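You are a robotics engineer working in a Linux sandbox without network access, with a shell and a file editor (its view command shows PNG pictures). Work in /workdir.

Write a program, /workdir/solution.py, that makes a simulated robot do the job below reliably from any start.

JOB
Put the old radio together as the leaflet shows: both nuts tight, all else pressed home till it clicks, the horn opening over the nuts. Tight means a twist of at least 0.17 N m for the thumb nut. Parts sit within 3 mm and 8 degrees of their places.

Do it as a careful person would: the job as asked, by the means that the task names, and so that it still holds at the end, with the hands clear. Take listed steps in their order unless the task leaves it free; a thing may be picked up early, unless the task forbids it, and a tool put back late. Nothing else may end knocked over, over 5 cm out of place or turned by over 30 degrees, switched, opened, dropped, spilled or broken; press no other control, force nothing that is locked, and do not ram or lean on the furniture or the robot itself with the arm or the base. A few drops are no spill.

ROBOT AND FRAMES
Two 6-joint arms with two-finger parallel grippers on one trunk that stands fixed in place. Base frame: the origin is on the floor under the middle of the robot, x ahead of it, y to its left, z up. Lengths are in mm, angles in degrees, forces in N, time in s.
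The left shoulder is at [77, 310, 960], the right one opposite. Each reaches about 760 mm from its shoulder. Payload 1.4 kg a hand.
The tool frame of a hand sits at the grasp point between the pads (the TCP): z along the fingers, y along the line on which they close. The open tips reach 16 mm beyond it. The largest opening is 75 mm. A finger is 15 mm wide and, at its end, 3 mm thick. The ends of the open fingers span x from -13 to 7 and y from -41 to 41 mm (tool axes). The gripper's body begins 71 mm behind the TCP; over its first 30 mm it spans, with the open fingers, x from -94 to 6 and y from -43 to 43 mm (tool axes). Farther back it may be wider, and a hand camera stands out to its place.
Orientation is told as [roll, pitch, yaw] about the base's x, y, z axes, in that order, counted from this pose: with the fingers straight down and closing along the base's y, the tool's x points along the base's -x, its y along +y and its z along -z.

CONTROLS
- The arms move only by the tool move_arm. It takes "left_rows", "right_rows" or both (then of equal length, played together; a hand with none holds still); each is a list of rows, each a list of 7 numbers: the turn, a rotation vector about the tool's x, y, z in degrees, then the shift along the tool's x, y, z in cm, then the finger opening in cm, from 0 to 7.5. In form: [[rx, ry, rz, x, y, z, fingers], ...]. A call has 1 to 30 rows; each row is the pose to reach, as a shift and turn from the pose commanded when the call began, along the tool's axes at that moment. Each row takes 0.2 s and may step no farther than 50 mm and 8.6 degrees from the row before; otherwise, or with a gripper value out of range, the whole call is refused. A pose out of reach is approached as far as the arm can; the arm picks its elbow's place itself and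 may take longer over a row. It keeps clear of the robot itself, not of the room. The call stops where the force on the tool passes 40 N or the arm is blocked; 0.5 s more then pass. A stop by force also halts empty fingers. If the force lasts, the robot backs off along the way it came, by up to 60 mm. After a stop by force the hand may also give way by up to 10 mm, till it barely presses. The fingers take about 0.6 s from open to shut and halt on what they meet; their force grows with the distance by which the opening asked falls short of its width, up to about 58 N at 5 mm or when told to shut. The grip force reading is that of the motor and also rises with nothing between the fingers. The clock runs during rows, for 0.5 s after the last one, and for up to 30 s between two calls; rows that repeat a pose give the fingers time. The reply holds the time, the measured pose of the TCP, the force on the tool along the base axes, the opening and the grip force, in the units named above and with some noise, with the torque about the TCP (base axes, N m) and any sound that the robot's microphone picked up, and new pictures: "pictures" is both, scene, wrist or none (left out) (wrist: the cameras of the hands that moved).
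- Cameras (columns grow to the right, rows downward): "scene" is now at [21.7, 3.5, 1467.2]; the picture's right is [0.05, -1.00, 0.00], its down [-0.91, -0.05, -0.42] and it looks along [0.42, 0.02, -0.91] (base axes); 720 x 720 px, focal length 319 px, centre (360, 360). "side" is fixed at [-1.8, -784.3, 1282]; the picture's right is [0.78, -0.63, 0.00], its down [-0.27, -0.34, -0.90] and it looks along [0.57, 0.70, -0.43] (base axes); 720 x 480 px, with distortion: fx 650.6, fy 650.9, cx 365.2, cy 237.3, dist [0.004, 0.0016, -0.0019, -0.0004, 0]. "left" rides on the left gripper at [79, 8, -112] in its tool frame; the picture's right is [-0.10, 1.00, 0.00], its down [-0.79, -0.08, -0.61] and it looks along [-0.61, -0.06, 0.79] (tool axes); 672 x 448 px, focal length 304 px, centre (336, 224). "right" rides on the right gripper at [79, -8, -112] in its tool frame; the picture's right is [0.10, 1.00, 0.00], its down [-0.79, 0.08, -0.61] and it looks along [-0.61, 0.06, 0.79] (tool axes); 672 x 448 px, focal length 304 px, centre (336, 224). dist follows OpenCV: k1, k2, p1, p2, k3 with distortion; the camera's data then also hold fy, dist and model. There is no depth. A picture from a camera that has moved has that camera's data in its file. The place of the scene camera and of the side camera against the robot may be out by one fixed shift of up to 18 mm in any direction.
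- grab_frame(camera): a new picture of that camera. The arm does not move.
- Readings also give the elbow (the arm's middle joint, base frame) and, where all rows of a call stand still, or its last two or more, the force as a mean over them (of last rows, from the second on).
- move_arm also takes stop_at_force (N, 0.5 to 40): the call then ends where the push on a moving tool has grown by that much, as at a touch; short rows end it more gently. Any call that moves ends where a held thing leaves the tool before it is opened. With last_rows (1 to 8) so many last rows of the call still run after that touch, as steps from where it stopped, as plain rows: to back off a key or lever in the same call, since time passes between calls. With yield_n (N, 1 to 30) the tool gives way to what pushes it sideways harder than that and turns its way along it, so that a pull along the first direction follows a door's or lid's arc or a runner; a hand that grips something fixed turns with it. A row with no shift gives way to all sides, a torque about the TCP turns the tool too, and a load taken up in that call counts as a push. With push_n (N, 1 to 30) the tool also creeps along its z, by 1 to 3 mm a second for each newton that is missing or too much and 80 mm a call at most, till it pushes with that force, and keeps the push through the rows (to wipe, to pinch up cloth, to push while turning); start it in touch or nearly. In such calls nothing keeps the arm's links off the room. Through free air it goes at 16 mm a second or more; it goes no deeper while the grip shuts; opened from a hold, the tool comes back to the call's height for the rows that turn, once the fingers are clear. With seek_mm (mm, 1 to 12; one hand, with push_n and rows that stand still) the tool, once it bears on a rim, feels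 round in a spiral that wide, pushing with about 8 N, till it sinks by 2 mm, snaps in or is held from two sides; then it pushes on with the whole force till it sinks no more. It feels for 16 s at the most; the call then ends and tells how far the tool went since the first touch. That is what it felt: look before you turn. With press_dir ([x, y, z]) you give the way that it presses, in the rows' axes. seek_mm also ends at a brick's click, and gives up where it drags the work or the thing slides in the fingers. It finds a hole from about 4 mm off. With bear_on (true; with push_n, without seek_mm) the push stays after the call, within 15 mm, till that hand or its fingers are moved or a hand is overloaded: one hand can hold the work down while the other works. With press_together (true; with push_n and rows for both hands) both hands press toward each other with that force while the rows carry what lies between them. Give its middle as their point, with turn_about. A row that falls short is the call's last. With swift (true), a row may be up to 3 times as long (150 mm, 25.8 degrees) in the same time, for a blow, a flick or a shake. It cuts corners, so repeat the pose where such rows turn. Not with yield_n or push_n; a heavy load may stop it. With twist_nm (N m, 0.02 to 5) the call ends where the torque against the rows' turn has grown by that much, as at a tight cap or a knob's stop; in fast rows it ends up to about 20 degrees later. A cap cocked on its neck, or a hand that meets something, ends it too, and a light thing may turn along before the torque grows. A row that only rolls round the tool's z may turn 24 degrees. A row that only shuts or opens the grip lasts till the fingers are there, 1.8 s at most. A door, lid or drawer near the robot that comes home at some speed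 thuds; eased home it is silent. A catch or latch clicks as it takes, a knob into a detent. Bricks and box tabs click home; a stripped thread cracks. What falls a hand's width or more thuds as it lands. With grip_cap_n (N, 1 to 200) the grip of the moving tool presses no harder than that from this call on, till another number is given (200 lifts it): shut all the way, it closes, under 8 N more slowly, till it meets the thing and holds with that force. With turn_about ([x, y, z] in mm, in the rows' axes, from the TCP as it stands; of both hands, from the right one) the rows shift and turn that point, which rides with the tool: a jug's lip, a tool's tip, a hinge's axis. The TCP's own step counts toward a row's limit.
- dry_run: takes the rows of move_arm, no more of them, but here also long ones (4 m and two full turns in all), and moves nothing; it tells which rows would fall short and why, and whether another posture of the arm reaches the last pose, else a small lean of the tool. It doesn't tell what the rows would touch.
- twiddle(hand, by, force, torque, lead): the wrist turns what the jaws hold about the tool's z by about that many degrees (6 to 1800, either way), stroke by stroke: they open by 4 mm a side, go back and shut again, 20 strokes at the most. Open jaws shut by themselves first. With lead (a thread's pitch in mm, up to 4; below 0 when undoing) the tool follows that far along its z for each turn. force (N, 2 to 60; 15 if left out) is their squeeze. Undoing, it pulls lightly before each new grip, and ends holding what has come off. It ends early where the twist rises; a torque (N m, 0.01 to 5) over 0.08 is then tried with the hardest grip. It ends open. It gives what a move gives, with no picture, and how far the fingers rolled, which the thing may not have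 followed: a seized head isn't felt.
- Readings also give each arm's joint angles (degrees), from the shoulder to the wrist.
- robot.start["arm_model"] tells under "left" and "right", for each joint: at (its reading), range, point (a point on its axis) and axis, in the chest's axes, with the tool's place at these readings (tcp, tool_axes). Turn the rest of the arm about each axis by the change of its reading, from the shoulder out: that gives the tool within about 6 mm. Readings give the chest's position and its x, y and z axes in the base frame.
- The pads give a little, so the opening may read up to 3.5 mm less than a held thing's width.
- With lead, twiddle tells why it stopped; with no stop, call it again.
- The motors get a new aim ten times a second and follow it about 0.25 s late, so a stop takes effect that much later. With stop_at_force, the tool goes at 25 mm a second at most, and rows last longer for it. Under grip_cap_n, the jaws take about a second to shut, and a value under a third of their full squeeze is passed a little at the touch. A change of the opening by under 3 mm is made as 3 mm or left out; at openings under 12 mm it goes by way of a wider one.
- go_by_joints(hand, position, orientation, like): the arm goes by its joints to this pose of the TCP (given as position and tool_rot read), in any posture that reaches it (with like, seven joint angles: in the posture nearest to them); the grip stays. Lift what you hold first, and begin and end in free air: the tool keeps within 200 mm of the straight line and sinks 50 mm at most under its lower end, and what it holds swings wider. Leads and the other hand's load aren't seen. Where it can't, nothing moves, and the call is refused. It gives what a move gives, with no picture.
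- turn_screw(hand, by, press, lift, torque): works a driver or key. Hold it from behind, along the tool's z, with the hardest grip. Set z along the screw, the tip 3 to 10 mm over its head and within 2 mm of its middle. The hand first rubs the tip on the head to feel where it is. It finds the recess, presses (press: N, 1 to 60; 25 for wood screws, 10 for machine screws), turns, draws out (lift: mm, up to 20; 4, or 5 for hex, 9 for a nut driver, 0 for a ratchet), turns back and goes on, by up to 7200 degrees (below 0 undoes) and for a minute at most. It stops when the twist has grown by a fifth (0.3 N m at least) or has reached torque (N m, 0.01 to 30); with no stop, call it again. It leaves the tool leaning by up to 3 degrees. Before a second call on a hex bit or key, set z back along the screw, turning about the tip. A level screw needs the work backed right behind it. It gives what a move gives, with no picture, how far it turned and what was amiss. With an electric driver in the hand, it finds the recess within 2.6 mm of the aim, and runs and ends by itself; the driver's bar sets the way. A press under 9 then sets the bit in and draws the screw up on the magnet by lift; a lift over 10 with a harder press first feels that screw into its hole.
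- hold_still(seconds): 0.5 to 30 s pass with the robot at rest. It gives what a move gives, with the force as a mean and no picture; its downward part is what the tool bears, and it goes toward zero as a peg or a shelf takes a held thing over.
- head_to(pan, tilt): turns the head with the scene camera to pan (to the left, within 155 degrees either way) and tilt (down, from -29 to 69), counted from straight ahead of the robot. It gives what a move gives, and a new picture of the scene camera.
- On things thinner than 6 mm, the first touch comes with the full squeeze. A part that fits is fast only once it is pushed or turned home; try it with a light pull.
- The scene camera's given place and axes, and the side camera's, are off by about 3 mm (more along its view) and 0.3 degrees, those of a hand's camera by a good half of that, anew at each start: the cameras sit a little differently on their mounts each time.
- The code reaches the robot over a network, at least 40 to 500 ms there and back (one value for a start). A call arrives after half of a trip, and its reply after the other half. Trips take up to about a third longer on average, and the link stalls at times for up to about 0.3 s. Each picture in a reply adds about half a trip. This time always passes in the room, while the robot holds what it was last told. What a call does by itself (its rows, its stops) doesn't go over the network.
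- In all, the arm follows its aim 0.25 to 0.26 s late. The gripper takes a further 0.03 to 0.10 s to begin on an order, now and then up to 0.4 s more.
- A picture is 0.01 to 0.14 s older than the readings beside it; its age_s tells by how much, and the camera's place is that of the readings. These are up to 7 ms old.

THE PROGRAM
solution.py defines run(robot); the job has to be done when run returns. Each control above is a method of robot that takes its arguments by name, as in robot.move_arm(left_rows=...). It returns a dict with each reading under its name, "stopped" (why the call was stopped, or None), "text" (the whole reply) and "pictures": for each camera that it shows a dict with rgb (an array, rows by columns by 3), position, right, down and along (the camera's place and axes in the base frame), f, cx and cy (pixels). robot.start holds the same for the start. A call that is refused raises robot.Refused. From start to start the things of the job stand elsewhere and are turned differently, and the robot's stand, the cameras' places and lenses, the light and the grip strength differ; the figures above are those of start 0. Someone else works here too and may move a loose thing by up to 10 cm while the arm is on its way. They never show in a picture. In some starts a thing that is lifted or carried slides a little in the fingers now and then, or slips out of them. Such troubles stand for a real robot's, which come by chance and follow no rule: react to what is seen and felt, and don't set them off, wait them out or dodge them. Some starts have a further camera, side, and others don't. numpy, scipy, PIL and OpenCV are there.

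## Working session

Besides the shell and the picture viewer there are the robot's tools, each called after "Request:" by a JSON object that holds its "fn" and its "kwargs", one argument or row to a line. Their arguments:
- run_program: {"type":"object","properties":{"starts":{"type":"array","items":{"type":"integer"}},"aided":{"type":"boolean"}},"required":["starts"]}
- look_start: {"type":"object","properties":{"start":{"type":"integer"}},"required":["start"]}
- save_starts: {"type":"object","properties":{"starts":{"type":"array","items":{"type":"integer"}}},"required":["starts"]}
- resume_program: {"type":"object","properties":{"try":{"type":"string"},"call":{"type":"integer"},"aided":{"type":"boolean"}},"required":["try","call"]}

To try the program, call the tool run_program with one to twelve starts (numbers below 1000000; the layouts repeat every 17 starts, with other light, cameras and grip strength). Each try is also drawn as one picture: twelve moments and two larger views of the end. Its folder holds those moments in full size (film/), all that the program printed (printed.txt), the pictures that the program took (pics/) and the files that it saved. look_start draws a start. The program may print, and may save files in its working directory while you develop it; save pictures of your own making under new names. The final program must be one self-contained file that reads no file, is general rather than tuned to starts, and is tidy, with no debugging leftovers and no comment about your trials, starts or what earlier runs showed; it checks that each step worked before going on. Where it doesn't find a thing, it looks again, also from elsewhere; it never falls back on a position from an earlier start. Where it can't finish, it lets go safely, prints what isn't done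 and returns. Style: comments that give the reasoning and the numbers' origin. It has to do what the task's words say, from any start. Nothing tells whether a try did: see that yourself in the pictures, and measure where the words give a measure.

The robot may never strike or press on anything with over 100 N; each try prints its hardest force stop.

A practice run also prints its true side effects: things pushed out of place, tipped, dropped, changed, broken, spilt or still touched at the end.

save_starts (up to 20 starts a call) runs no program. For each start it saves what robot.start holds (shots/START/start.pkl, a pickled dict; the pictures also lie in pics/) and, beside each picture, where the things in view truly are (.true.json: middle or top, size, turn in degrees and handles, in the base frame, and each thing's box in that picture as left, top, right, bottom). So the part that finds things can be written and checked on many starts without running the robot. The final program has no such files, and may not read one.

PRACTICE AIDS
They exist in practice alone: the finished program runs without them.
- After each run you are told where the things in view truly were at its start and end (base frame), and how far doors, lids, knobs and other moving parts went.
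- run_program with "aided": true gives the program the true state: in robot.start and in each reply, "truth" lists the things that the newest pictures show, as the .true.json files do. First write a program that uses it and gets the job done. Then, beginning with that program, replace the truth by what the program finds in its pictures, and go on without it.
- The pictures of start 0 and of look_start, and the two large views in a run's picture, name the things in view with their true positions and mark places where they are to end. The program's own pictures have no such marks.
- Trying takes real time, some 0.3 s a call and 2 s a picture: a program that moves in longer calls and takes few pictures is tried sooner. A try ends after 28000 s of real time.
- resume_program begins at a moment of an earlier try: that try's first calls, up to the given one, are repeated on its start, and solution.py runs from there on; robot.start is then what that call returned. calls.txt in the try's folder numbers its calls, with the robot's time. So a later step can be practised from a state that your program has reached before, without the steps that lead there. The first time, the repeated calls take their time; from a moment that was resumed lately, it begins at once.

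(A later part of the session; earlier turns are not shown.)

```bash
cd /workdir; cat src/d_arm.py
```

```text
# ---------------------------------------------------------------------------------------------
# The arms. Joints: swing, shoulder, elbow, wrist pitch, wrist yaw, roll. The lengths and
# ranges are those of robot.start["arm_model"].
# ---------------------------------------------------------------------------------------------

UPPER_ARM, FOREARM, WRIST, HAND = 264.0, np.array([245.0, 0, 60]), 74.0, np.array([44, 0, 166.3])
FINGERS_DOWN = np.diag([-1.0, 1, -1, 1])
STRETCHED = np.degrees(np.arctan2(FOREARM[2], FOREARM[0]))
# Besides the ranges: the elbow grows sluggish within 12 degrees of straight, and near a wrist
# yaw of 90 the pitch and the roll fall into one line.
JOINTS_LOW = np.array([-100, -86, STRETCHED + 12, -88, -78, -118])
JOINTS_HIGH = np.array([100, 116, 170, 88, 78, 118])
# How far each joint's friction lets the command stand off before it follows, in degrees.
JOINT_PLAY = np.array([0.05, 0.18, 0.18, 0.2, 0.24, 0.18])
# The joints as springs, in N m per degree, from the lag behind the command under a known push.
STIFFNESS = np.radians([400, 400, 380, 11.5, 11.5, 11.5])


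class Setback(Exception):
    """A step went wrong in a way that another try may mend."""


def about(axis, degrees):
    """turn() for one of the three axes, quick on large stacks."""
    i, j = (axis + 1) % 3, (axis + 2) % 3
    T = np.zeros(np.shape(degrees) + (4, 4))
    T[..., axis, axis] = T[..., 3, 3] = 1
    T[..., i, i] = T[..., j, j] = np.cos(np.radians(degrees))
    T[..., j, i] = np.sin(np.radians(degrees))
    T[..., i, j] = -T[..., j, i]
    return T


def finger_section(z):
    """A finger is a wedge: its extent along the tool's x, and its thickness, at this z."""
    return -1 - 0.85 * (16 - z), 7.0, np.interp(z, [-49, -18, 16], [25, 6, 3])


def hand_balls():
    """Balls that fill the shut hand and its camera: x, y, z in the tool's frame, the radius,
    and the share of the opening by which each moves along y."""
    balls = []
    for z in (14.5, 11, 7, 2, -4, -11, -18, -27, -38, -50, -62):
        back, front, thick = finger_section(z)
        r = thick / 2
        for x in spaced(back + r, front - r, max(4, (16 - z) / 3)):
            balls += [(x, side * r, z, r, side / 2) for side in (-1, 1)]
    balls += [(x, y, -83, 19, 0) for x, y in grid((-76, -54, -32, -10), (-25, 0, 25))]
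    balls += [(x, y, z, 9, 0) for x, y, z in grid((-87, 1), (-36, 36), (-72, -94))]
    balls += [(-44, 0, -120, 38, 0), (-44, 0, -166, 50, 0), (10, 0, -130, 14, 0),
              (35, 0, -128, 14, 0), (60, 0, -125, 16, 0), (85, 0, -120, 29, 0)]
    return np.array(balls, float)


HAND_BALLS = hand_balls()


def hand_at(gap):
    return HAND_BALLS[:, :3] + np.multiply.outer(gap, np.outer(HAND_BALLS[:, 4], Y))


def hand_hulls(gap):
    """Convex pieces, in the tool's frame, of what the hand hides from its own camera."""
    def section(z, side):
        back, front, thick = finger_section(z)
        return grid((back, front), side * (gap / 2 + np.array([0, thick])), [z])

    return [grid((-94, 8), (-45, 45), (-66, -110))] + [
        np.vstack([section(z, side) for z in zs])
        for side in (-1, 1) for zs in ((16, -18), (-18, -49, -71))]


class Arm:
    """One arm. Joint angles are as the motors read them; tool poses are the calibrated ones."""

    def __init__(self, robot, name):
        self.robot, self.name, self.side = robot, name, 1 if name == "left" else -1
        self.base = np.array([60, 300 * self.side, 960.0])
        self.parked = np.array([55 * self.side, 0, 90, 80, 0, 0.0])
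        self.reply, self.gap = robot.start, 75.0
        # The joint angles last aimed at, and the command that was given for them.
        self.aim = self.command = self.q
        # Where the camera is meant to sit, from the task's figures.
        s = self.side
        axes = np.array([[-0.098 * s, 0.9952, 0], [-0.7868, -0.0773 * s, -0.6124],
                         [-0.6094, -0.0603 * s, 0.7906]]).T
        self.mount = pose(Rotation.from_matrix(axes).as_matrix(), (79, 7.7 * s, -112.3))
        # Calibrated: joint offsets (6), the base's shift, the camera's shift and its turn.
        self.errors = np.zeros(15)
        # The table's colour in this camera; the thing in the hand, and its pose in the tool.
        self.wood = self.held = self.grip = None

    def links(self, q, errors=None):
        """The frames of the elbow, the wrist's pitch joint and the tool."""
        errors = self.errors if errors is None else errors
        q = np.moveaxis(q + errors[:6], -1, 0)
        elbow = (shift(self.base + errors[6:9]) @ about(2, q[0]) @ shift(20 * X) @ about(1, q[1])
                 @ shift(UPPER_ARM * Z) @ about(1, q[2] - 90))
        wrist = elbow @ shift(FOREARM) @ about(1, q[3] - 90)
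        return elbow, wrist, (wrist @ shift(-WRIST * Z) @ about(0, q[4]) @ FINGERS_DOWN
                              @ about(2, q[5]) @ shift(HAND))

    def tool(self, q=None, errors=None):
        return self.links(self.q if q is None else q, errors)[2]

    def camera(self, q, errors=None):
        errors = self.errors if errors is None else errors
        return self.tool(q, errors) @ shift(errors[9:12]) @ self.mount @ turn(errors[12:])

    def joints(self, T, errors=None):
        """The joint angles for tool poses; the elbow comes out near 0 for those out of reach."""
        errors = self.errors if errors is None else errors
        centre, x, z = carry(T, -HAND) - self.base - errors[6:9], T[..., :3, 0], T[..., :3, 2]
        swung = np.arctan2(centre[..., 1], centre[..., 0])
        out = np.stack([np.cos(swung), np.sin(swung), 0 * swung], -1)
        left = np.cross(Z, out)
        yaw = (z * left).sum(-1)
        along = unit(z - left * yaw[..., None])
        ahead = (along * out).sum(-1)
        r, h = (centre * out).sum(-1) - 20 - WRIST * ahead, centre[..., 2] - WRIST * along[..., 2]
        fore = np.linalg.norm(FOREARM)
        cos = (r * r + h * h - UPPER_ARM ** 2 - fore ** 2) / (2 * UPPER_ARM * fore)
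        bend = np.arccos(np.clip(cos, -1, 1))
        shoulder = np.arctan2(r, h) - np.arctan2(fore * np.sin(bend), UPPER_ARM + fore * np.cos(bend))
        elbow = bend + np.radians(STRETCHED)
        pitch = np.arctan2(-along[..., 2], ahead) - shoulder - elbow + np.pi / 2
        x0 = np.cross(left, along)
        roll = np.arctan2((x * np.cross(z, x0)).sum(-1), (x * x0).sum(-1))
        return np.degrees(np.stack([swung, shoulder, elbow * (cos < 1), pitch,
                                    np.arcsin(np.clip(yaw, -1, 1)), roll], -1)) - errors[:6]

    def slack(self, q):
        """Degrees left to the nearest end of a range, as the joint reads and as it stands."""
        off = self.errors[:6]
        return np.minimum(q + np.minimum(off, 0) - JOINTS_LOW,
                          JOINTS_HIGH - q - np.maximum(off, 0)).min(-1)

    def balls(self, q, gap, loaded=False):
        """Centres and radii of balls round hand, wrist, forearm and, if loaded, the held part."""
        elbow, wrist, tool = self.links(q)
        groups = [(carry(tool, hand_at(gap)), HAND_BALLS[:, 3]), (carry(wrist, [(0, 0, 0)]), [55]),
                  (carry(elbow, [(110, 0, 60), (175, 0, 60)]), [48, 48])]
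        if loaded:
            points = carry(self.grip, self.held.kind.shape.sparse)
            groups.append((carry(tool, points), np.ones(len(points))))
        return np.concatenate([g[0] for g in groups], -2), np.concatenate([g[1] for g in groups])

    @property
    def q(self):
        """The joints' readings, by way of the tool's pose, which is given more finely."""
        rot = Rotation.from_euler("xyz", self.reply[self.name + "_tool_rot"], degrees=True)
        read = pose(rot.as_matrix(), self.reply[self.name + "_position"]) @ FINGERS_DOWN
        return self.joints(read, np.zeros(15))

    @property
    def opening(self):
        return self.reply[self.name + "_finger_gap"]

    def play(self, commands, gaps=None, **options):
        """Gives the joints these commands, a row each. Tells whether the call ran through."""
        read = self.tool(np.vstack([self.command, commands]), np.zeros(15))
        moves = inv(read[0]) @ read[1:]
        gaps = np.clip(np.broadcast_to(self.gap if gaps is None else gaps, len(moves)), 0, 75)
        rows = np.c_[turn_of(moves), moves[:, :3, 3] / 10, gaps / 10]
        self.reply = self.robot.move_arm(**{self.name + "_rows": rows.tolist()}, **options)
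        self.gap, self.command = gaps[-1], commands[-1]
        # A stop, or a row out of reach, makes the measured pose the commanded one.
        if self.reply["stopped"] or "is now the measured" in self.reply["text"]:
            self.aim = self.command = self.q
        return not self.reply["stopped"]

    def led(self, path):
        """The commands that take the joints along a path: each leads its joint by its play."""
        lead, leads = np.clip(self.command - self.aim, -JOINT_PLAY, JOINT_PLAY), []
        for step in np.diff(np.vstack([self.aim, path]), axis=0):
            lead = np.clip(lead + 6 * step, -JOINT_PLAY, JOINT_PLAY)
            leads.append(lead)
        return path + leads

    def follow(self, path, free=True, **options):
        """Goes through these joint angles, a row each; `free` if it ends touching nothing."""
        for first in range(0, len(path), 30):
            some = path[first:first + 30]
            commands, self.aim = self.led(some), some[-1]
            if not self.play(commands, **options):
                return False
        if free:
            # What is still missing is sag. Booking the command as if it had been meant for where
            # the arm has got to makes up for that from here on.
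            self.aim, self.command = self.q, self.command + self.q - self.aim
        return True

    def paced(self, path, speed):
        """Rows along a closely sampled path that ease in and out, at a share of the top speed."""
        tools = self.tool(path)
        # A row may take 50 mm and 8.6 degrees; some room is left for the lead.
        effort = np.max([np.linalg.norm(np.diff(tools[:, :3, 3], axis=0), axis=1) / 44,
                         np.linalg.norm(turn_of(inv(tools[:-1]) @ tools[1:]), axis=1) / 7.2,
                         np.abs(np.diff(path, axis=0)).max(1) / 8], 0) / speed
        done = np.r_[0, np.cumsum(effort + 1e-9)]
        steps = np.r_[0.5, np.ones(max(0, int(np.ceil(done[-1] - 1.3)))), 0.6, 0.2, 0]
        marks = np.cumsum(steps) / steps.sum() * done[-1]
        return np.array([np.interp(marks, done, column) for column in path.T]).T

    def travel(self, path, speed=1.0, **options):
        return self.follow(self.paced(np.vstack([self.command, path]), speed), **options)

    def reaching(self, tools):
        """The joint angles for a row of tool poses that starts nearby."""
        path = self.joints(tools)
        # The soft ends of the ranges lie some degrees inside the real ones.
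        if self.slack(path).min() < min(-3, self.slack(self.q) - 1):
            raise Setback("the way is out of reach")
        return path

    def straight(self, *poses, speed=0.3, **options):
        ends = (self.tool(),) + poses
        tools = np.concatenate([line(A, B, 4, 2) for A, B in zip(ends, poses)])
        return self.travel(self.reaching(tools), speed, **options)

    def levers(self, q, point):
        """The joints' torques (6 x 6) per N along, and per N m about, the axes through a point."""
        tools = self.tool(np.vstack([q, q + 0.01 * np.eye(6)]))
        moves = tools[1:] @ inv(tools[0])
        return np.c_[(carry(moves, point) - point) / 1000, np.radians(turn_of(moves))] / np.radians(0.01)

    def bear(self, T, point, force):
        """Aims at the pose T nearby and pushes straight down through `point` with so many N.

        A plain move downward would fold the soft wrist and shove the part sideways. So each joint
        is wound up by just the torque that this force asks of it.
        """
        self.aim = self.joints(T)
        wound = self.aim - force * self.levers(self.aim, point)[:, 2] / STIFFNESS
        wound = np.clip(wound, JOINTS_LOW - (0, 0, 8, 0, 0, 0), JOINTS_HIGH)
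        return self.play(self.paced(np.linspace(self.command, wound, 10), 0.5))

    def twist(self, point):
        """The clockwise torque about the upright through `point`, from the wrist's wind-up."""
        levers, q = self.levers(self.q, point), self.q
        # The stiff joints' friction is worth about 1.5 N m, that of the wrist's 0.04.
        weights = 1 / (JOINT_PLAY * STIFFNESS)
        load = np.linalg.solve((levers.T * weights ** 2) @ levers + np.diag([0.1] * 3 + [10, 10, 1]),
                               levers.T @ (weights ** 2 * STIFFNESS * (self.command - q)))
        return -load[5]

    def fingers(self, gap, **options):
        self.play(np.tile(self.command, (2, 1)), gap, **options)

    def picture(self):
        return self.robot.grab_frame(camera=self.name)["pictures"][self.name]
```

```bash
cd /workdir; cat src/c_vision.py src/e_bench.py
```

```text
# ---------------------------------------------------------------------------------------------
# Seeing. A shape is first matched by its colours, then fitted by its edges.
# ---------------------------------------------------------------------------------------------

# log(red / green), log(green / blue) and log(brightness), each less the table's, so that a
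# camera's cast and the light drop out. Mean and spread of the pixels of each material.
PALETTE = [
    (WOOD, 0.8, (0.00, 0.00, -0.02), (0.02, 0.03, 0.10)),
    (WOOD, 0.2, (0.02, 0.01, -0.40), (0.03, 0.04, 0.22)),
    (BRASS, 0.5, (0.01, 0.30, -0.28), (0.05, 0.14, 0.22)),
    (BRASS, 0.2, (0.16, 0.62, -0.78), (0.07, 0.17, 0.18)),
    (BRASS, 0.3, (-0.07, 0.18, 0.08), (0.05, 0.14, 0.20)),
    (BLACK, 0.5, (0.00, 0.00, -1.15), (0.08, 0.15, 0.38)),
    (BLACK, 0.5, (-0.14, -0.25, -0.90), (0.05, 0.08, 0.32)),
    (CHROME, 0.6, (-0.17, -0.27, -0.36), (0.04, 0.06, 0.38)),
    (CHROME, 0.4, (-0.04, -0.07, -0.55), (0.05, 0.08, 0.24)),
    (RED, 1.0, (0.55, -0.19, -0.40), (0.16, 0.08, 0.25)),
    (GREEN, 1.0, (-0.54, -0.01, -0.55), (0.13, 0.07, 0.30)),
    (BLUE, 1.0, (-0.41, -0.65, -0.45), (0.10, 0.11, 0.30)),
    (BROWN, 0.5, (0.10, -0.08, -0.58), (0.05, 0.07, 0.18)),
    (BROWN, 0.5, (0.13, 0.16, -1.00), (0.07, 0.12, 0.30)),
    (CREAM, 0.65, (-0.13, -0.14, 0.13), (0.04, 0.05, 0.20)),
    (CREAM, 0.35, (-0.05, -0.03, -0.40), (0.03, 0.04, 0.20)),
    (WHITE, 1.0, (-0.20, -0.31, 0.30), (0.03, 0.05, 0.14)),
    (PANEL, 1.0, (-0.15, -0.29, -0.82), (0.04, 0.06, 0.34)),
    (PINE, 1.0, (-0.02, -0.01, 0.09), (0.02, 0.03, 0.06)),
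]


class View:
    """A picture, the pose of its camera (x right, y down, z ahead) and which pixels count."""

    def __init__(self, picture, T=None):
        if T is None:
            axes = np.array([picture[k] for k in ("right", "down", "along")]).T
            T = pose(Rotation.from_matrix(axes).as_matrix(), picture["position"])
        self.T, self.f = T, picture["f"]
        self.centre = np.array([picture["cx"], picture["cy"]]) - 0.5
        self.rgb = cv2.GaussianBlur(picture["rgb"].astype(np.float32), (0, 0), 0.6)
        self.free = np.ones(self.rgb.shape[:2], np.uint8)
        # Filled in by read_colours, also for all copies of this view.
        self.evidence = np.zeros((PINE + 1,) + self.free.shape, np.float32)

    @property
    def eye(self):
        return self.T[:3, 3]

    def project(self, points):
        p = carry(inv(self.T), points)
        return p[..., :2] / np.maximum(p[..., 2:], 20) * self.f + self.centre, p[..., 2]

    def ray(self, pixels):
        flat = (np.asarray(pixels) - self.centre) / self.f
        return unit(np.concatenate([flat, np.ones(flat.shape[:-1] + (1,))], -1) @ self.T[:3, :3].T)

    def on_level(self, pixels, z):
        ray = self.ray(pixels)
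        return self.eye + ray * (z - self.eye[2]) / np.minimum(ray[..., 2:], -1e-3)

    def at(self, image, pixels):
        """The image's values at these pixels, zero outside of it."""
        u, v = np.round(pixels).astype(int).T
        inside = (u >= 0) & (v >= 0) & (u < image.shape[1]) & (v < image.shape[0])
        return (image[v * inside, u * inside].T * inside).T

    def hide_hull(self, points, margin):
        pixels, depth = self.project(points)
        if depth.max() > 20:
            hull = cv2.convexHull(np.round(np.clip(pixels, -5000, 5000)).astype(np.int32))
            cv2.fillConvexPoly(self.free, hull, 0)
            cv2.polylines(self.free, [hull], True, 0, 2 * margin + 1)

    def hide(self, shape, points, margin=1.5, before=np.inf):
        """Leaves out what a thing's points cover, up to the depth `before`, with a margin in mm."""
        pixels, depth = self.project(points)
        some = (depth > 20) & (depth < before) & (self.at(self.free + 1, pixels) > 0)
        if some.any():
            covered = np.zeros_like(self.free)
            covered[tuple(np.round(pixels[some]).astype(int).T[::-1])] = 1
            scale = self.f / max(np.median(depth[some]), 60)
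            size = 2 * int(round((margin + 0.5 * shape.fine) * scale)) + 1
            self.free[cv2.dilate(covered, np.ones((size, size))) > 0] = 0

    def read_colours(self, table_points, wood=None):
        """Weighs for each pixel and material how much better it fits than the picture's mix.

        Gives the table's colour as seen at `table_points`, or `wood` where too few of them show.
        """
        r, g, b = np.log(self.rgb + 8).transpose(2, 0, 1)
        tone = np.dstack([r - g, g - b, np.log(self.rgb.mean(2) + 8)])
        pixels, depth = self.project(table_points)
        seen = self.at(tone, pixels[(depth > 20) & (self.at(self.free, pixels) > 0)])
        if len(seen) >= 60 or wood is None:
            # Shadows and most things are darker than the table.
            wood = np.median(seen[seen[:, 2] >= np.percentile(seen[:, 2], 35)], 0)
        self.tone = tone - wood
        fits = np.zeros_like(self.evidence)
        for colour, share, mean, spread in PALETTE:
            off = (((self.tone - np.float32(mean)) / np.float32(spread)) ** 2).sum(2)
            # Student's t with five degrees of freedom forgives glints and mixed pixels.
            fits[colour] += (1 + off / 5) ** -4 * float(share / np.prod(spread))
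        fits += 0.05
        some = fits[:, ::4, ::4][:, self.free[::4, ::4] > 0]
        mix = np.maximum((some / some.sum(0)).mean(1), 0.04)
        self.evidence[:] = np.log(0.15 + 0.85 * fits / np.tensordot(mix / mix.sum(), fits, 1))
        return wood

    def cover(self, shape, T, step):
        """The pixels, `step` apart, that the shape covers, and the material at each."""
        eye = carry(inv(T), self.eye)
        facing = ((eye - shape.points) * shape.normals).sum(1) > 0
        pixels, depth = self.project(carry(T, shape.points[facing]))
        order = np.argsort(depth)
        cells = np.round(pixels[order] / step).astype(int)
        first = np.unique(cells @ [1, 100000], return_index=True)[1]
        return cells[first] * step, shape.colours[facing][order[first]]

    def match(self, shape, poses, reach, grain=None):
        """The best of the poses, each also slid in the picture by up to `reach` mm.

        Gives the pose, the slide in pixels, the sum of the evidence and the agreeing share.
        """
        middle = carry(poses[0], shape.middle)
        scale = self.f / max(self.project(middle)[1], 60)
        step = int(max(1, round(scale * (grain or shape.radius / 20))))
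        n = int(np.ceil(reach * scale / step))
        covers = [self.cover(shape, T, step) for T in poses]
        pixels = np.vstack([c[0] for c in covers])
        size = np.array(self.free.shape[::-1])
        low = np.clip(pixels.min(0), -n * step, size) - n * step
        high = np.clip(pixels.max(0), 0, size + n * step) + n * step
        u, v = [np.arange(a, max(b, a + 2 * n * step) + 1, step) for a, b in zip(low, high)]
        inside = np.outer((v >= 0) & (v < size[1]), (u >= 0) & (u < size[0]))
        rows, columns = np.ix_(np.clip(v, 0, size[1] - 1), np.clip(u, 0, size[0] - 1))
        evidence = self.evidence[:, rows, columns] * (self.free[rows, columns] * inside)
        windows = sliding_window_view(evidence, (2 * n + 1, 2 * n + 1), (1, 2))
        # Of equally good slides the shortest is wanted.
        slides = np.stack(np.meshgrid(*[np.arange(-n, n + 1)] * 2), -1)
        toll = 0.02 * np.linalg.norm(slides, axis=2)
        best = (poses[0], np.zeros(2), -np.inf, 0.0)
        for T, (pixels, colours) in zip(poses, covers):
            cells = (pixels - low) // step - n
            some = ((cells >= 0) & (cells < windows.shape[2:0:-1])).all(1)
            each = windows[colours[some], cells[some, 1], cells[some, 0]]
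            sums = each.sum(0) - toll
            k = np.unravel_index(sums.argmax(), sums.shape)
            if sums[k] * step ** 2 > best[2]:
                each = each[:, k[0], k[1]]
                share = (each > 0).sum() / max((each != 0).sum(), 0.4 * len(pixels))
                best = (T, slides[k] * step, sums[k] * step ** 2, share)
        return best

    def slid(self, shape, T, slide, how):
        """The pose moved by `slide` pixels: on its "level", "across" the view, or "swung"."""
        middle = carry(T, shape.middle)
        pixel = self.project(middle)[0]
        if how == "level":
            return shift(self.on_level(pixel + slide, middle[2]) - self.on_level(pixel, middle[2])) @ T
        swung = swing(self.ray(pixel), self.ray(pixel + slide), self.eye)
        return swung @ T if how == "swung" else shift(carry(swung, middle) - middle) @ T

    def fit(self, shape, T, frame, spread, widths=(1.5, 1.5, 1.0, 1.0, 0.8, 0.8)):
        """Moves the pose till the shape's edges lie on the picture's.

        spread: how unsure the pose is about (degrees) and along (mm) the axes of `frame`.
        widths: how far off, in pixels, an edge is sought in each round.
        Gives the pose, the share of the visible edge that was found, and the weight matrix that
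        the picture lends to these six moves.
        """
        total, prior = np.zeros(6), 1 / np.array(spread, float) ** 2
        for width in widths:
            points, normals = shape.edges(carry(inv(T), self.eye))
            points, normals = carry(T, points), normals @ T[:3, :3].T
            pixels, depth = self.project(points)
            seen = (depth > 40) & (self.at(self.free, pixels) > 0)
            if seen.sum() < 12:
                return T, 0.0, np.zeros((6, 6))
            points, normals, pixels, depth = points[seen], normals[seen], pixels[seen], depth[seen]
            across = (normals @ self.T[:3, :3])[:, :2]
            steps = np.arange(-3 * width - 0.5, 3 * width + 0.6, 0.5)
            probes = pixels[:, None] + steps[:, None] * unit(across)[:, None]
            rgb = cv2.remap(self.rgb, probes.astype(np.float32), None, cv2.INTER_LINEAR,
                            borderMode=cv2.BORDER_REPLICATE)
            change = rgb[:, 2:] - rgb[:, :-2]
            grey = change.mean(2, keepdims=True)
            # A change of hue counts double, as shading and glints hardly alter it.
            sharp = grey[..., 0] ** 2 + 4 * ((change - grey) ** 2).mean(2)
            sharp /= (rgb.mean((1, 2))[:, None] + 20) ** 2
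            pull = (sharp / (sharp.max(1, keepdims=True) + 0.03 ** 2)) ** 2
            pull *= np.exp(-0.5 * (steps[1:-1] / width) ** 2)
            off, found = (pull @ steps[1:-1]) / (pull.sum(1) + 1e-9), pull.max(1)
            slopes = normals * (self.f / depth / np.linalg.norm(across, axis=1))[:, None]
            slopes = slopes @ frame[:3, :3]
            slopes = np.c_[np.radians(np.cross(carry(inv(frame), points), slopes)), slopes]
            # Errors along an edge go together, so all points count as 40 of 0.3 px at most.
            weights = found * min(1, 40 / (found.sum() + 1e-9)) / 0.3 ** 2
            weight = slopes.T @ (slopes * weights[:, None])
            move = np.linalg.solve(weight + np.diag(prior), slopes.T @ (weights * off) - prior * total)
            total += move
            T = frame @ shift(move[3:]) @ turn(move[:3]) @ inv(frame) @ T
        return T, np.mean((found > 0.4) & (np.abs(off) < 0.7)), weight


# ---------------------------------------------------------------------------------------------
# What is known of the table and all on it, and how the cameras keep that up to date.
# ---------------------------------------------------------------------------------------------

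class Thing:
    """T: its pose while it lies loose and is not lost. place: its pose in the cabinet."""

    def __init__(self, kind):
        self.kind, self.T, self.place = kind, None, None


def levelled(T):
    return swing(T[:3, 2], Z, T[:3, 3]) @ T


class Bench:
    def __init__(self):
        self.things = [Thing(kind) for kind in PARTS + [HOLDER]]
        self.cabinet = self.table = self.wall = self.rim = None
        self.head_error = pose()

    def standing(self, skip=None):
        """The shape and pose of all that stands or lies about."""
        found = [(CABINET, self.cabinet)]
        for thing in self.things:
            T = thing.T if thing.place is None else self.cabinet @ thing.place
            if thing is not skip and T is not None:
                found.append((thing.kind.shape, T))
        return found

    def clearance(self, centres, radii, skip=None, table_grace=0):
        """The least room, up to 30 mm, that each set of balls has."""
        points = centres.reshape(-1, 3)
        radii = np.broadcast_to(radii, centres.shape[:-1]).ravel()
        x, z = points[:, 0], points[:, 2] - self.table
        # The leaflet leans back by 16 degrees; the robot's own stand ends at about x = 130.
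        near = np.minimum.reduce([z + table_grace, 0.96 * (self.wall + 0.28 * z - x),
                                  np.maximum(x - 140, points[:, 2] - 1050)]) - radii
        low = np.flatnonzero(z - radii < 280)
        points, radii = points[low], radii[low]
        for shape, T in self.standing(skip):
            ends = carry(T, grid(*zip(shape.low, shape.high)))
            close = np.arange(len(low))
            for k in (1, 0, 2):
                off = np.abs(points[close, k] - ends[:, k].mean()) - np.ptp(ends[:, k]) / 2
                close = close[off < radii[close] + 30]
            if len(close):
                room = shape.quick_distance(carry(inv(T), points[close])) - radii[close]
                near[low[close]] = np.minimum(near[low[close]], room)
        return np.minimum(near.reshape(centres.shape[:-1]).min(-1), 30)

    def inland(self, points):
        """How far the points lie inside the table's rim."""
        return -(points[..., :2] @ self.rim[:, :2].T + self.rim[:, 2]).max(-1)

    def bare_table(self, eye):
        """Points of the table that nothing should hide from `eye`."""
        points = grid(range(200, int(self.wall), 12), range(-700, 700, 12), [self.table])
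        points = points[self.inland(points) > 15]
        rising = (eye - points) / np.maximum(eye[2] - points[:, 2:], 1)
        rays = points[:, None] + np.array([5, 30, 60])[:, None] * rising[:, None]
        return points[self.clearance(rays, 0, table_grace=99) > 10]

    # ----- The head camera sees the whole table, to some 3 mm.

    def first_sight(self, picture):
        """Finds the cabinet, and from it the table. Tells whether that worked."""
        view = View(picture)
        ahead = np.array([520, 0, 800])
        view.read_colours(grid(range(330, 650, 15), range(-450, 450, 15), [740]))
        T, slide = view.match(CABINET, shift(ahead) @ turn(Z, np.arange(0, 360, 6)), 260, 8)[:2]
        T = view.slid(CABINET, T, slide, "level")
        T, slide = view.match(CABINET, T @ turn(Z, grid((0, 180), range(-4, 5, 2)).sum(1)), 15, 2.5)[:2]
        T = view.slid(CABINET, T, slide, "level")
        T, found, _ = view.fit(CABINET, T, T, (0.3, 0.3, 2, 10, 10, 20), [2] * 4 + [1] * 5)
        if found < 0.6:
            return False
        # The cabinet stands level, which takes the tilt out of the camera's given pose.
        self.cabinet, self.head_error = levelled(T), levelled(T) @ inv(T)
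        self.table = self.cabinet[2, 3] - PANEL_HEIGHT
        # The leaflets stand behind the cabinet, so 40 mm behind it all is out of bounds.
        self.wall = self.cabinet[0, 3] + CABINET.high[0] + 40
        view.T = self.head_error @ view.T
        points = grid(range(100, 1000, 5), range(-1000, 1000, 5), [self.table])
        wood = view.at(view.evidence[WOOD], view.project(points)[0]).reshape(180, -1) > -0.5
        patches = ndimage.label(ndimage.binary_opening(wood, iterations=2))[0].ravel()
        # A row of parts may cut the wood in two, so all patches near the cabinet belong to it.
        near = patches[CABINET.distance(carry(inv(self.cabinet), points)) < 120]
        self.rim = ConvexHull(points[np.isin(patches, near[near > 0]), :2]).equations
        return True

    def survey(self, picture):
        """Finds the cabinet and all loose things anew."""
        view = View(picture)
        view.T = self.head_error @ view.T
        view.read_colours(self.bare_table(view.eye))
        T, slide = view.match(CABINET, self.cabinet @ turn(Z, np.arange(-24, 25, 3)), 130, 4)[:2]
        T = view.slid(CABINET, T, slide, "level")
        T, found, _ = view.fit(CABINET, T, T, (0.01, 0.01, 2, 5, 5, 0.01), [2, 2, 1.5, 1, 1])
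        if found > 0.45:
            self.cabinet = T
        # A dropped part may lie on the panel, so only what is not plain panel is left out.
        view.hide(CABINET, carry(self.cabinet, CABINET.points[CABINET.colours != PANEL]), 2)
        for thing in self.things:
            if thing.place is not None:
                view.hide(thing.kind.shape, carry(self.cabinet @ thing.place, thing.kind.shape.points), 3)
        pixels = np.stack(np.meshgrid(*map(np.arange, view.free.shape[::-1])), -1)
        below = view.on_level(pixels, self.table)
        on_table = (self.inland(below) > 0) & (below[..., 0] < self.wall - 5)
        on_panel = carry(inv(self.cabinet), view.on_level(pixels, self.cabinet[2, 3]))
        on_panel = (np.abs(on_panel[..., :2]) < (84, 174)).all(-1)
        free, view.free = view.free, view.free * (on_table & ~on_panel)
        view.read_colours(self.bare_table(view.eye))
        view.free = free
        # Floor, leaflet and panel are grey like some of the parts: there only hues count.
        for colour in (BLACK, CHROME, CREAM, BROWN, PINE):
            grey = on_panel & (view.tone[..., 2] < -0.3) | ~on_table & ~on_panel
            view.evidence[colour][grey] = np.minimum(view.evidence[colour][grey], 0)
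        levels = np.where(on_panel, self.cabinet[2, 3], np.where(on_table, self.table, np.nan))
        # Large things of a plain colour first: a nut would fit into the brass of any of them.
        order = [HORN, GREEN_COIL, BLUE_COIL, RED_VALVE, GOLD_VALVE, LINK, SILVER_VALVE, BROWN_KNOB,
                 CREAM_KNOB, NUT, HOLDER]
        for thing in sorted(self.things, key=lambda thing: order.index(thing.kind)):
            if thing.place is None:
                thing.T = self.search(view, thing.kind, levels, thing.T)
                if thing.T is not None:
                    view.hide(thing.kind.shape, carry(thing.T, thing.kind.shape.points), 0)

    def search(self, view, kind, levels, last):
        """The pose of the best match for a kind of thing in the head camera's view, or None."""
        shape = kind.shape
        if last is not None:
            _, slide, _, share = view.match(shape, [last], 6)
            if share > 0.62:
                return last if np.abs(slide).max() < 2 else view.slid(shape, last, slide, "level")
        signs = np.maximum(view.evidence[kind.colour], 0) * view.free * np.isfinite(levels)
        signs = cv2.GaussianBlur(signs, (0, 0), 3)
        peaks = np.argwhere((signs == ndimage.maximum_filter(signs, 17)) & (signs > 0.1))
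        peaks = peaks[np.argsort(-signs[tuple(peaks.T)])]
        mark = shape.points[shape.colours == kind.colour].mean(0)
        matches = []
        peaks = [peak for peak in peaks if np.isfinite(levels[tuple(peak)])]
        for v, u in peaks[:16 // len(kind.rests)]:
            for k, rest in enumerate(kind.rests):
                poses = kind.lying(levels[v, u] * Z, 15, [rest])
                poses = shift([view.on_level((u, v), p[2]) - p for p in carry(poses, mark)]) @ poses
                for some in np.array_split(poses, len(poses) // 7 + 1):
                    T, slide, score, _ = view.match(shape, some, 25 + shape.radius / 4)
                    odds = 1 if k < kind.usual else 0.6
                    matches.append((score * odds, view.slid(shape, T, slide, "level"), odds))
        best, tried = (0, None), []
        for _, T, odds in sorted(matches, key=lambda match: -match[0]):
            ends = carry(T, [shape.middle, shape.middle + 20 * Z])
            if len(tried) == 7 or any(np.abs(ends - other).max() < 6 for other in tried):
                continue
            tried.append(ends)
            T, slide, score, share = view.match(shape, self.turned(kind, T, range(-9, 10, 3)), 5)
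            T = view.slid(shape, T, slide, "level")
            T, found, _ = view.fit(shape, T, shift(carry(T, shape.middle)), (0.01, 0.01, 2, 2, 2, 0.01),
                                   (1, 1, 0.8))
            score *= (0.2 + found) * odds
            if share > 0.4 and score > best[0]:
                best = (score, T)
        return best[1]

    @staticmethod
    def turned(kind, T, degrees):
        if kind.round and abs(T[2, 2]) > 0.99:
            return T[None]
        return turn(Z, np.array(degrees), carry(T, kind.shape.middle)) @ T

    # ----- The hand cameras see to some tenths of a mm.

    def look(self, arm):
        """A view of the hand's camera, without the fingers."""
        view = View(arm.picture(), arm.camera(arm.q))
        for hull in hand_hulls(arm.opening):
            view.hide_hull(carry(arm.tool(), hull), 2)
        arm.wood = self.without(view, arm).read_colours(self.bare_table(view.eye), arm.wood)
        return view

    def without(self, view, arm, shape=None, T=None):
        """The view less the held part, and less all that may hide some of `shape` at T."""
        view = copy.copy(view)
        view.free = view.free.copy()
        if arm.held:
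            held = arm.held.kind.shape
            view.hide(held, carry(arm.tool() @ arm.grip, held.points), 2)
        if shape:
            depth = view.project(carry(T, shape.middle))[1]
            for other, at in self.standing():
                if other is not shape or np.linalg.norm(at[:3, 3] - T[:3, 3]) > 1:
                    points = carry(at, other.points)
                    # Nothing below the panel hides it.
                    lowest = carry(T, shape.middle)[2] - 4 if shape is not CABINET else T[2, 3] + 1
                    view.hide(other, points[points[:, 2] > lowest], 1.5,
                              np.inf if shape is CABINET else depth)
        return view

    def find_cabinet(self, view, arm, degrees):
        """The cabinet's pose as a hand sees it whose camera may point so many degrees wrong.

        Gives also the share of its edges found and the fit's weight, in the camera's axes.
        """
        view, T = self.without(view, arm, CABINET, self.cabinet), self.cabinet
        for spread, reach, grain in [(degrees, 20, 5), (degrees / 4, 8, 2.5)][int(degrees < 1):]:
            turns = turn(grid(*[(-spread, 0, spread)] * 3) @ view.T[:3, :3].T, 1, view.eye)
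            T = view.slid(CABINET, *view.match(CABINET, turns @ T, reach + 3 * spread, grain)[:2], "swung")
        return view.fit(CABINET, T, view.T, [degrees] * 3 + [4 * degrees] * 3,
                        (4, 4, 3, 3, 2, 2, 1.5, 1.5, 1, 1, 0.8, 0.8))

    def find_socket(self, view, arm, at):
        """The cabinet's pose as seen close by, true above all at its point `at`; or None."""
        clear = self.without(view, arm, CABINET, self.cabinet)
        best = (None, 0.4)
        for reach in (0, 8, 25):
            T = self.cabinet
            if reach:
                turns = turn(Z, np.linspace(-reach, reach, 9) / 4, carry(T, at))
                T = clear.slid(CABINET, *clear.match(CABINET, turns @ T, reach, 2)[:2], "level")
            T, found, _ = clear.fit(CABINET, T, T @ shift(at), (0.4, 0.4, 1, 3, 3, 2),
                                    (3, 3, 2, 2, 1.5, 1, 1, 0.8))
            TRACE("socket", clear, CABINET, T, found)
            best = max(best, (T, found), key=lambda fit: fit[1])
            if found > 0.65:
                break
        return best[0]

    def find_loose(self, view, arm, thing, reach):
        """Corrects a loose thing's pose from a hand's view. Tells whether it was found."""
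        kind, shape = thing.kind, thing.kind.shape
        view = self.without(view, arm, shape, thing.T)

        def settled(poses, lean, odds=1.0):
            T = view.slid(shape, *view.match(shape, poses, reach)[:2], "level")
            T, found, _ = view.fit(shape, T, shift(carry(T, shape.middle)),
                                   (lean, lean, 4, 3, 3, 1 + lean / 2), (3, 2, 2, 1.5, 1, 1, 0.8))
            _, _, score, share = view.match(shape, [T], 0)
            TRACE("loose", view, shape, T, found, share)
            return odds * score * (0.2 + found), found, share, T

        fits = [settled(self.turned(kind, thing.T, range(-12, 13, 3)), 0.5)]
        if reach > 10 and (fits[0][1] < 0.6 or fits[0][1] + fits[0][2] < 1.35):
            # It may lie another way than the head camera thought, or lean on a neighbour.
            middle = carry(fits[0][3], shape.middle)
            for k, rest in enumerate(kind.rests):
                poses = kind.lying([*middle[:2], self.level(middle)], 10, [rest])
                fits += [settled(some, 0.5, 0.9 if k < kind.usual else 0.7)
                         for some in np.array_split(poses, len(poses) // 12 + 1)]
            T = max(fits, key=lambda fit: fit[0])[3]
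            if max(fits, key=lambda fit: fit[0])[1] < 0.6:
                leans = turn(grid(range(-24, 25, 12), range(-24, 25, 12), (-12, 0, 12)), 1,
                             carry(T, shape.middle)) @ T
                sunk = carry(leans, shape.sparse)[..., 2].min(1) - self.level(middle)
                fits.append(settled(shift(-sunk[:, None] * Z) @ leans, 6, 0.8))
        _, found, share, T = max(fits, key=lambda fit: fit[0])
        if found < 0.35 or found + share < 0.95:
            return False
        thing.T = T
        return True

    def level(self, point):
        """The height of what lies under a point: the panel or the table."""
        over = (np.abs(carry(inv(self.cabinet), point)[:2]) < (80, 170)).all()
        return self.table + PANEL_HEIGHT * over

    def find_held(self, view, arm):
        """Corrects the held part's pose in the hand. Gives the share of its edges found."""
        shape, tool = arm.held.kind.shape, arm.tool()
        pinch = tool @ shift(5 * Z)
        # Between flat pads it can only slide along them or swivel about the closing line.
        fits = [view.fit(shape, tool @ arm.grip, pinch, (1.5, 3, 2, 1, 2, 1), (3, 2, 2, 1.5, 1, 1, 0.8))]
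        if fits[0][1] < 0.6:
            swivels = pinch @ turn(Y, np.arange(-30, 31, 5)) @ inv(pinch) @ tool @ arm.grip
            T = view.slid(shape, *view.match(shape, swivels, 14)[:2], "across")
            fits.append(view.fit(shape, T, pinch, (2, 5, 3, 4, 2, 4), (3, 2, 2, 1.5, 1, 1, 0.8)))
        T, found, _ = max(fits, key=lambda fit: fit[1])
        TRACE("held", view, shape, T, found)
        if found > 0.3:
            arm.grip = inv(tool) @ T
        return found
```

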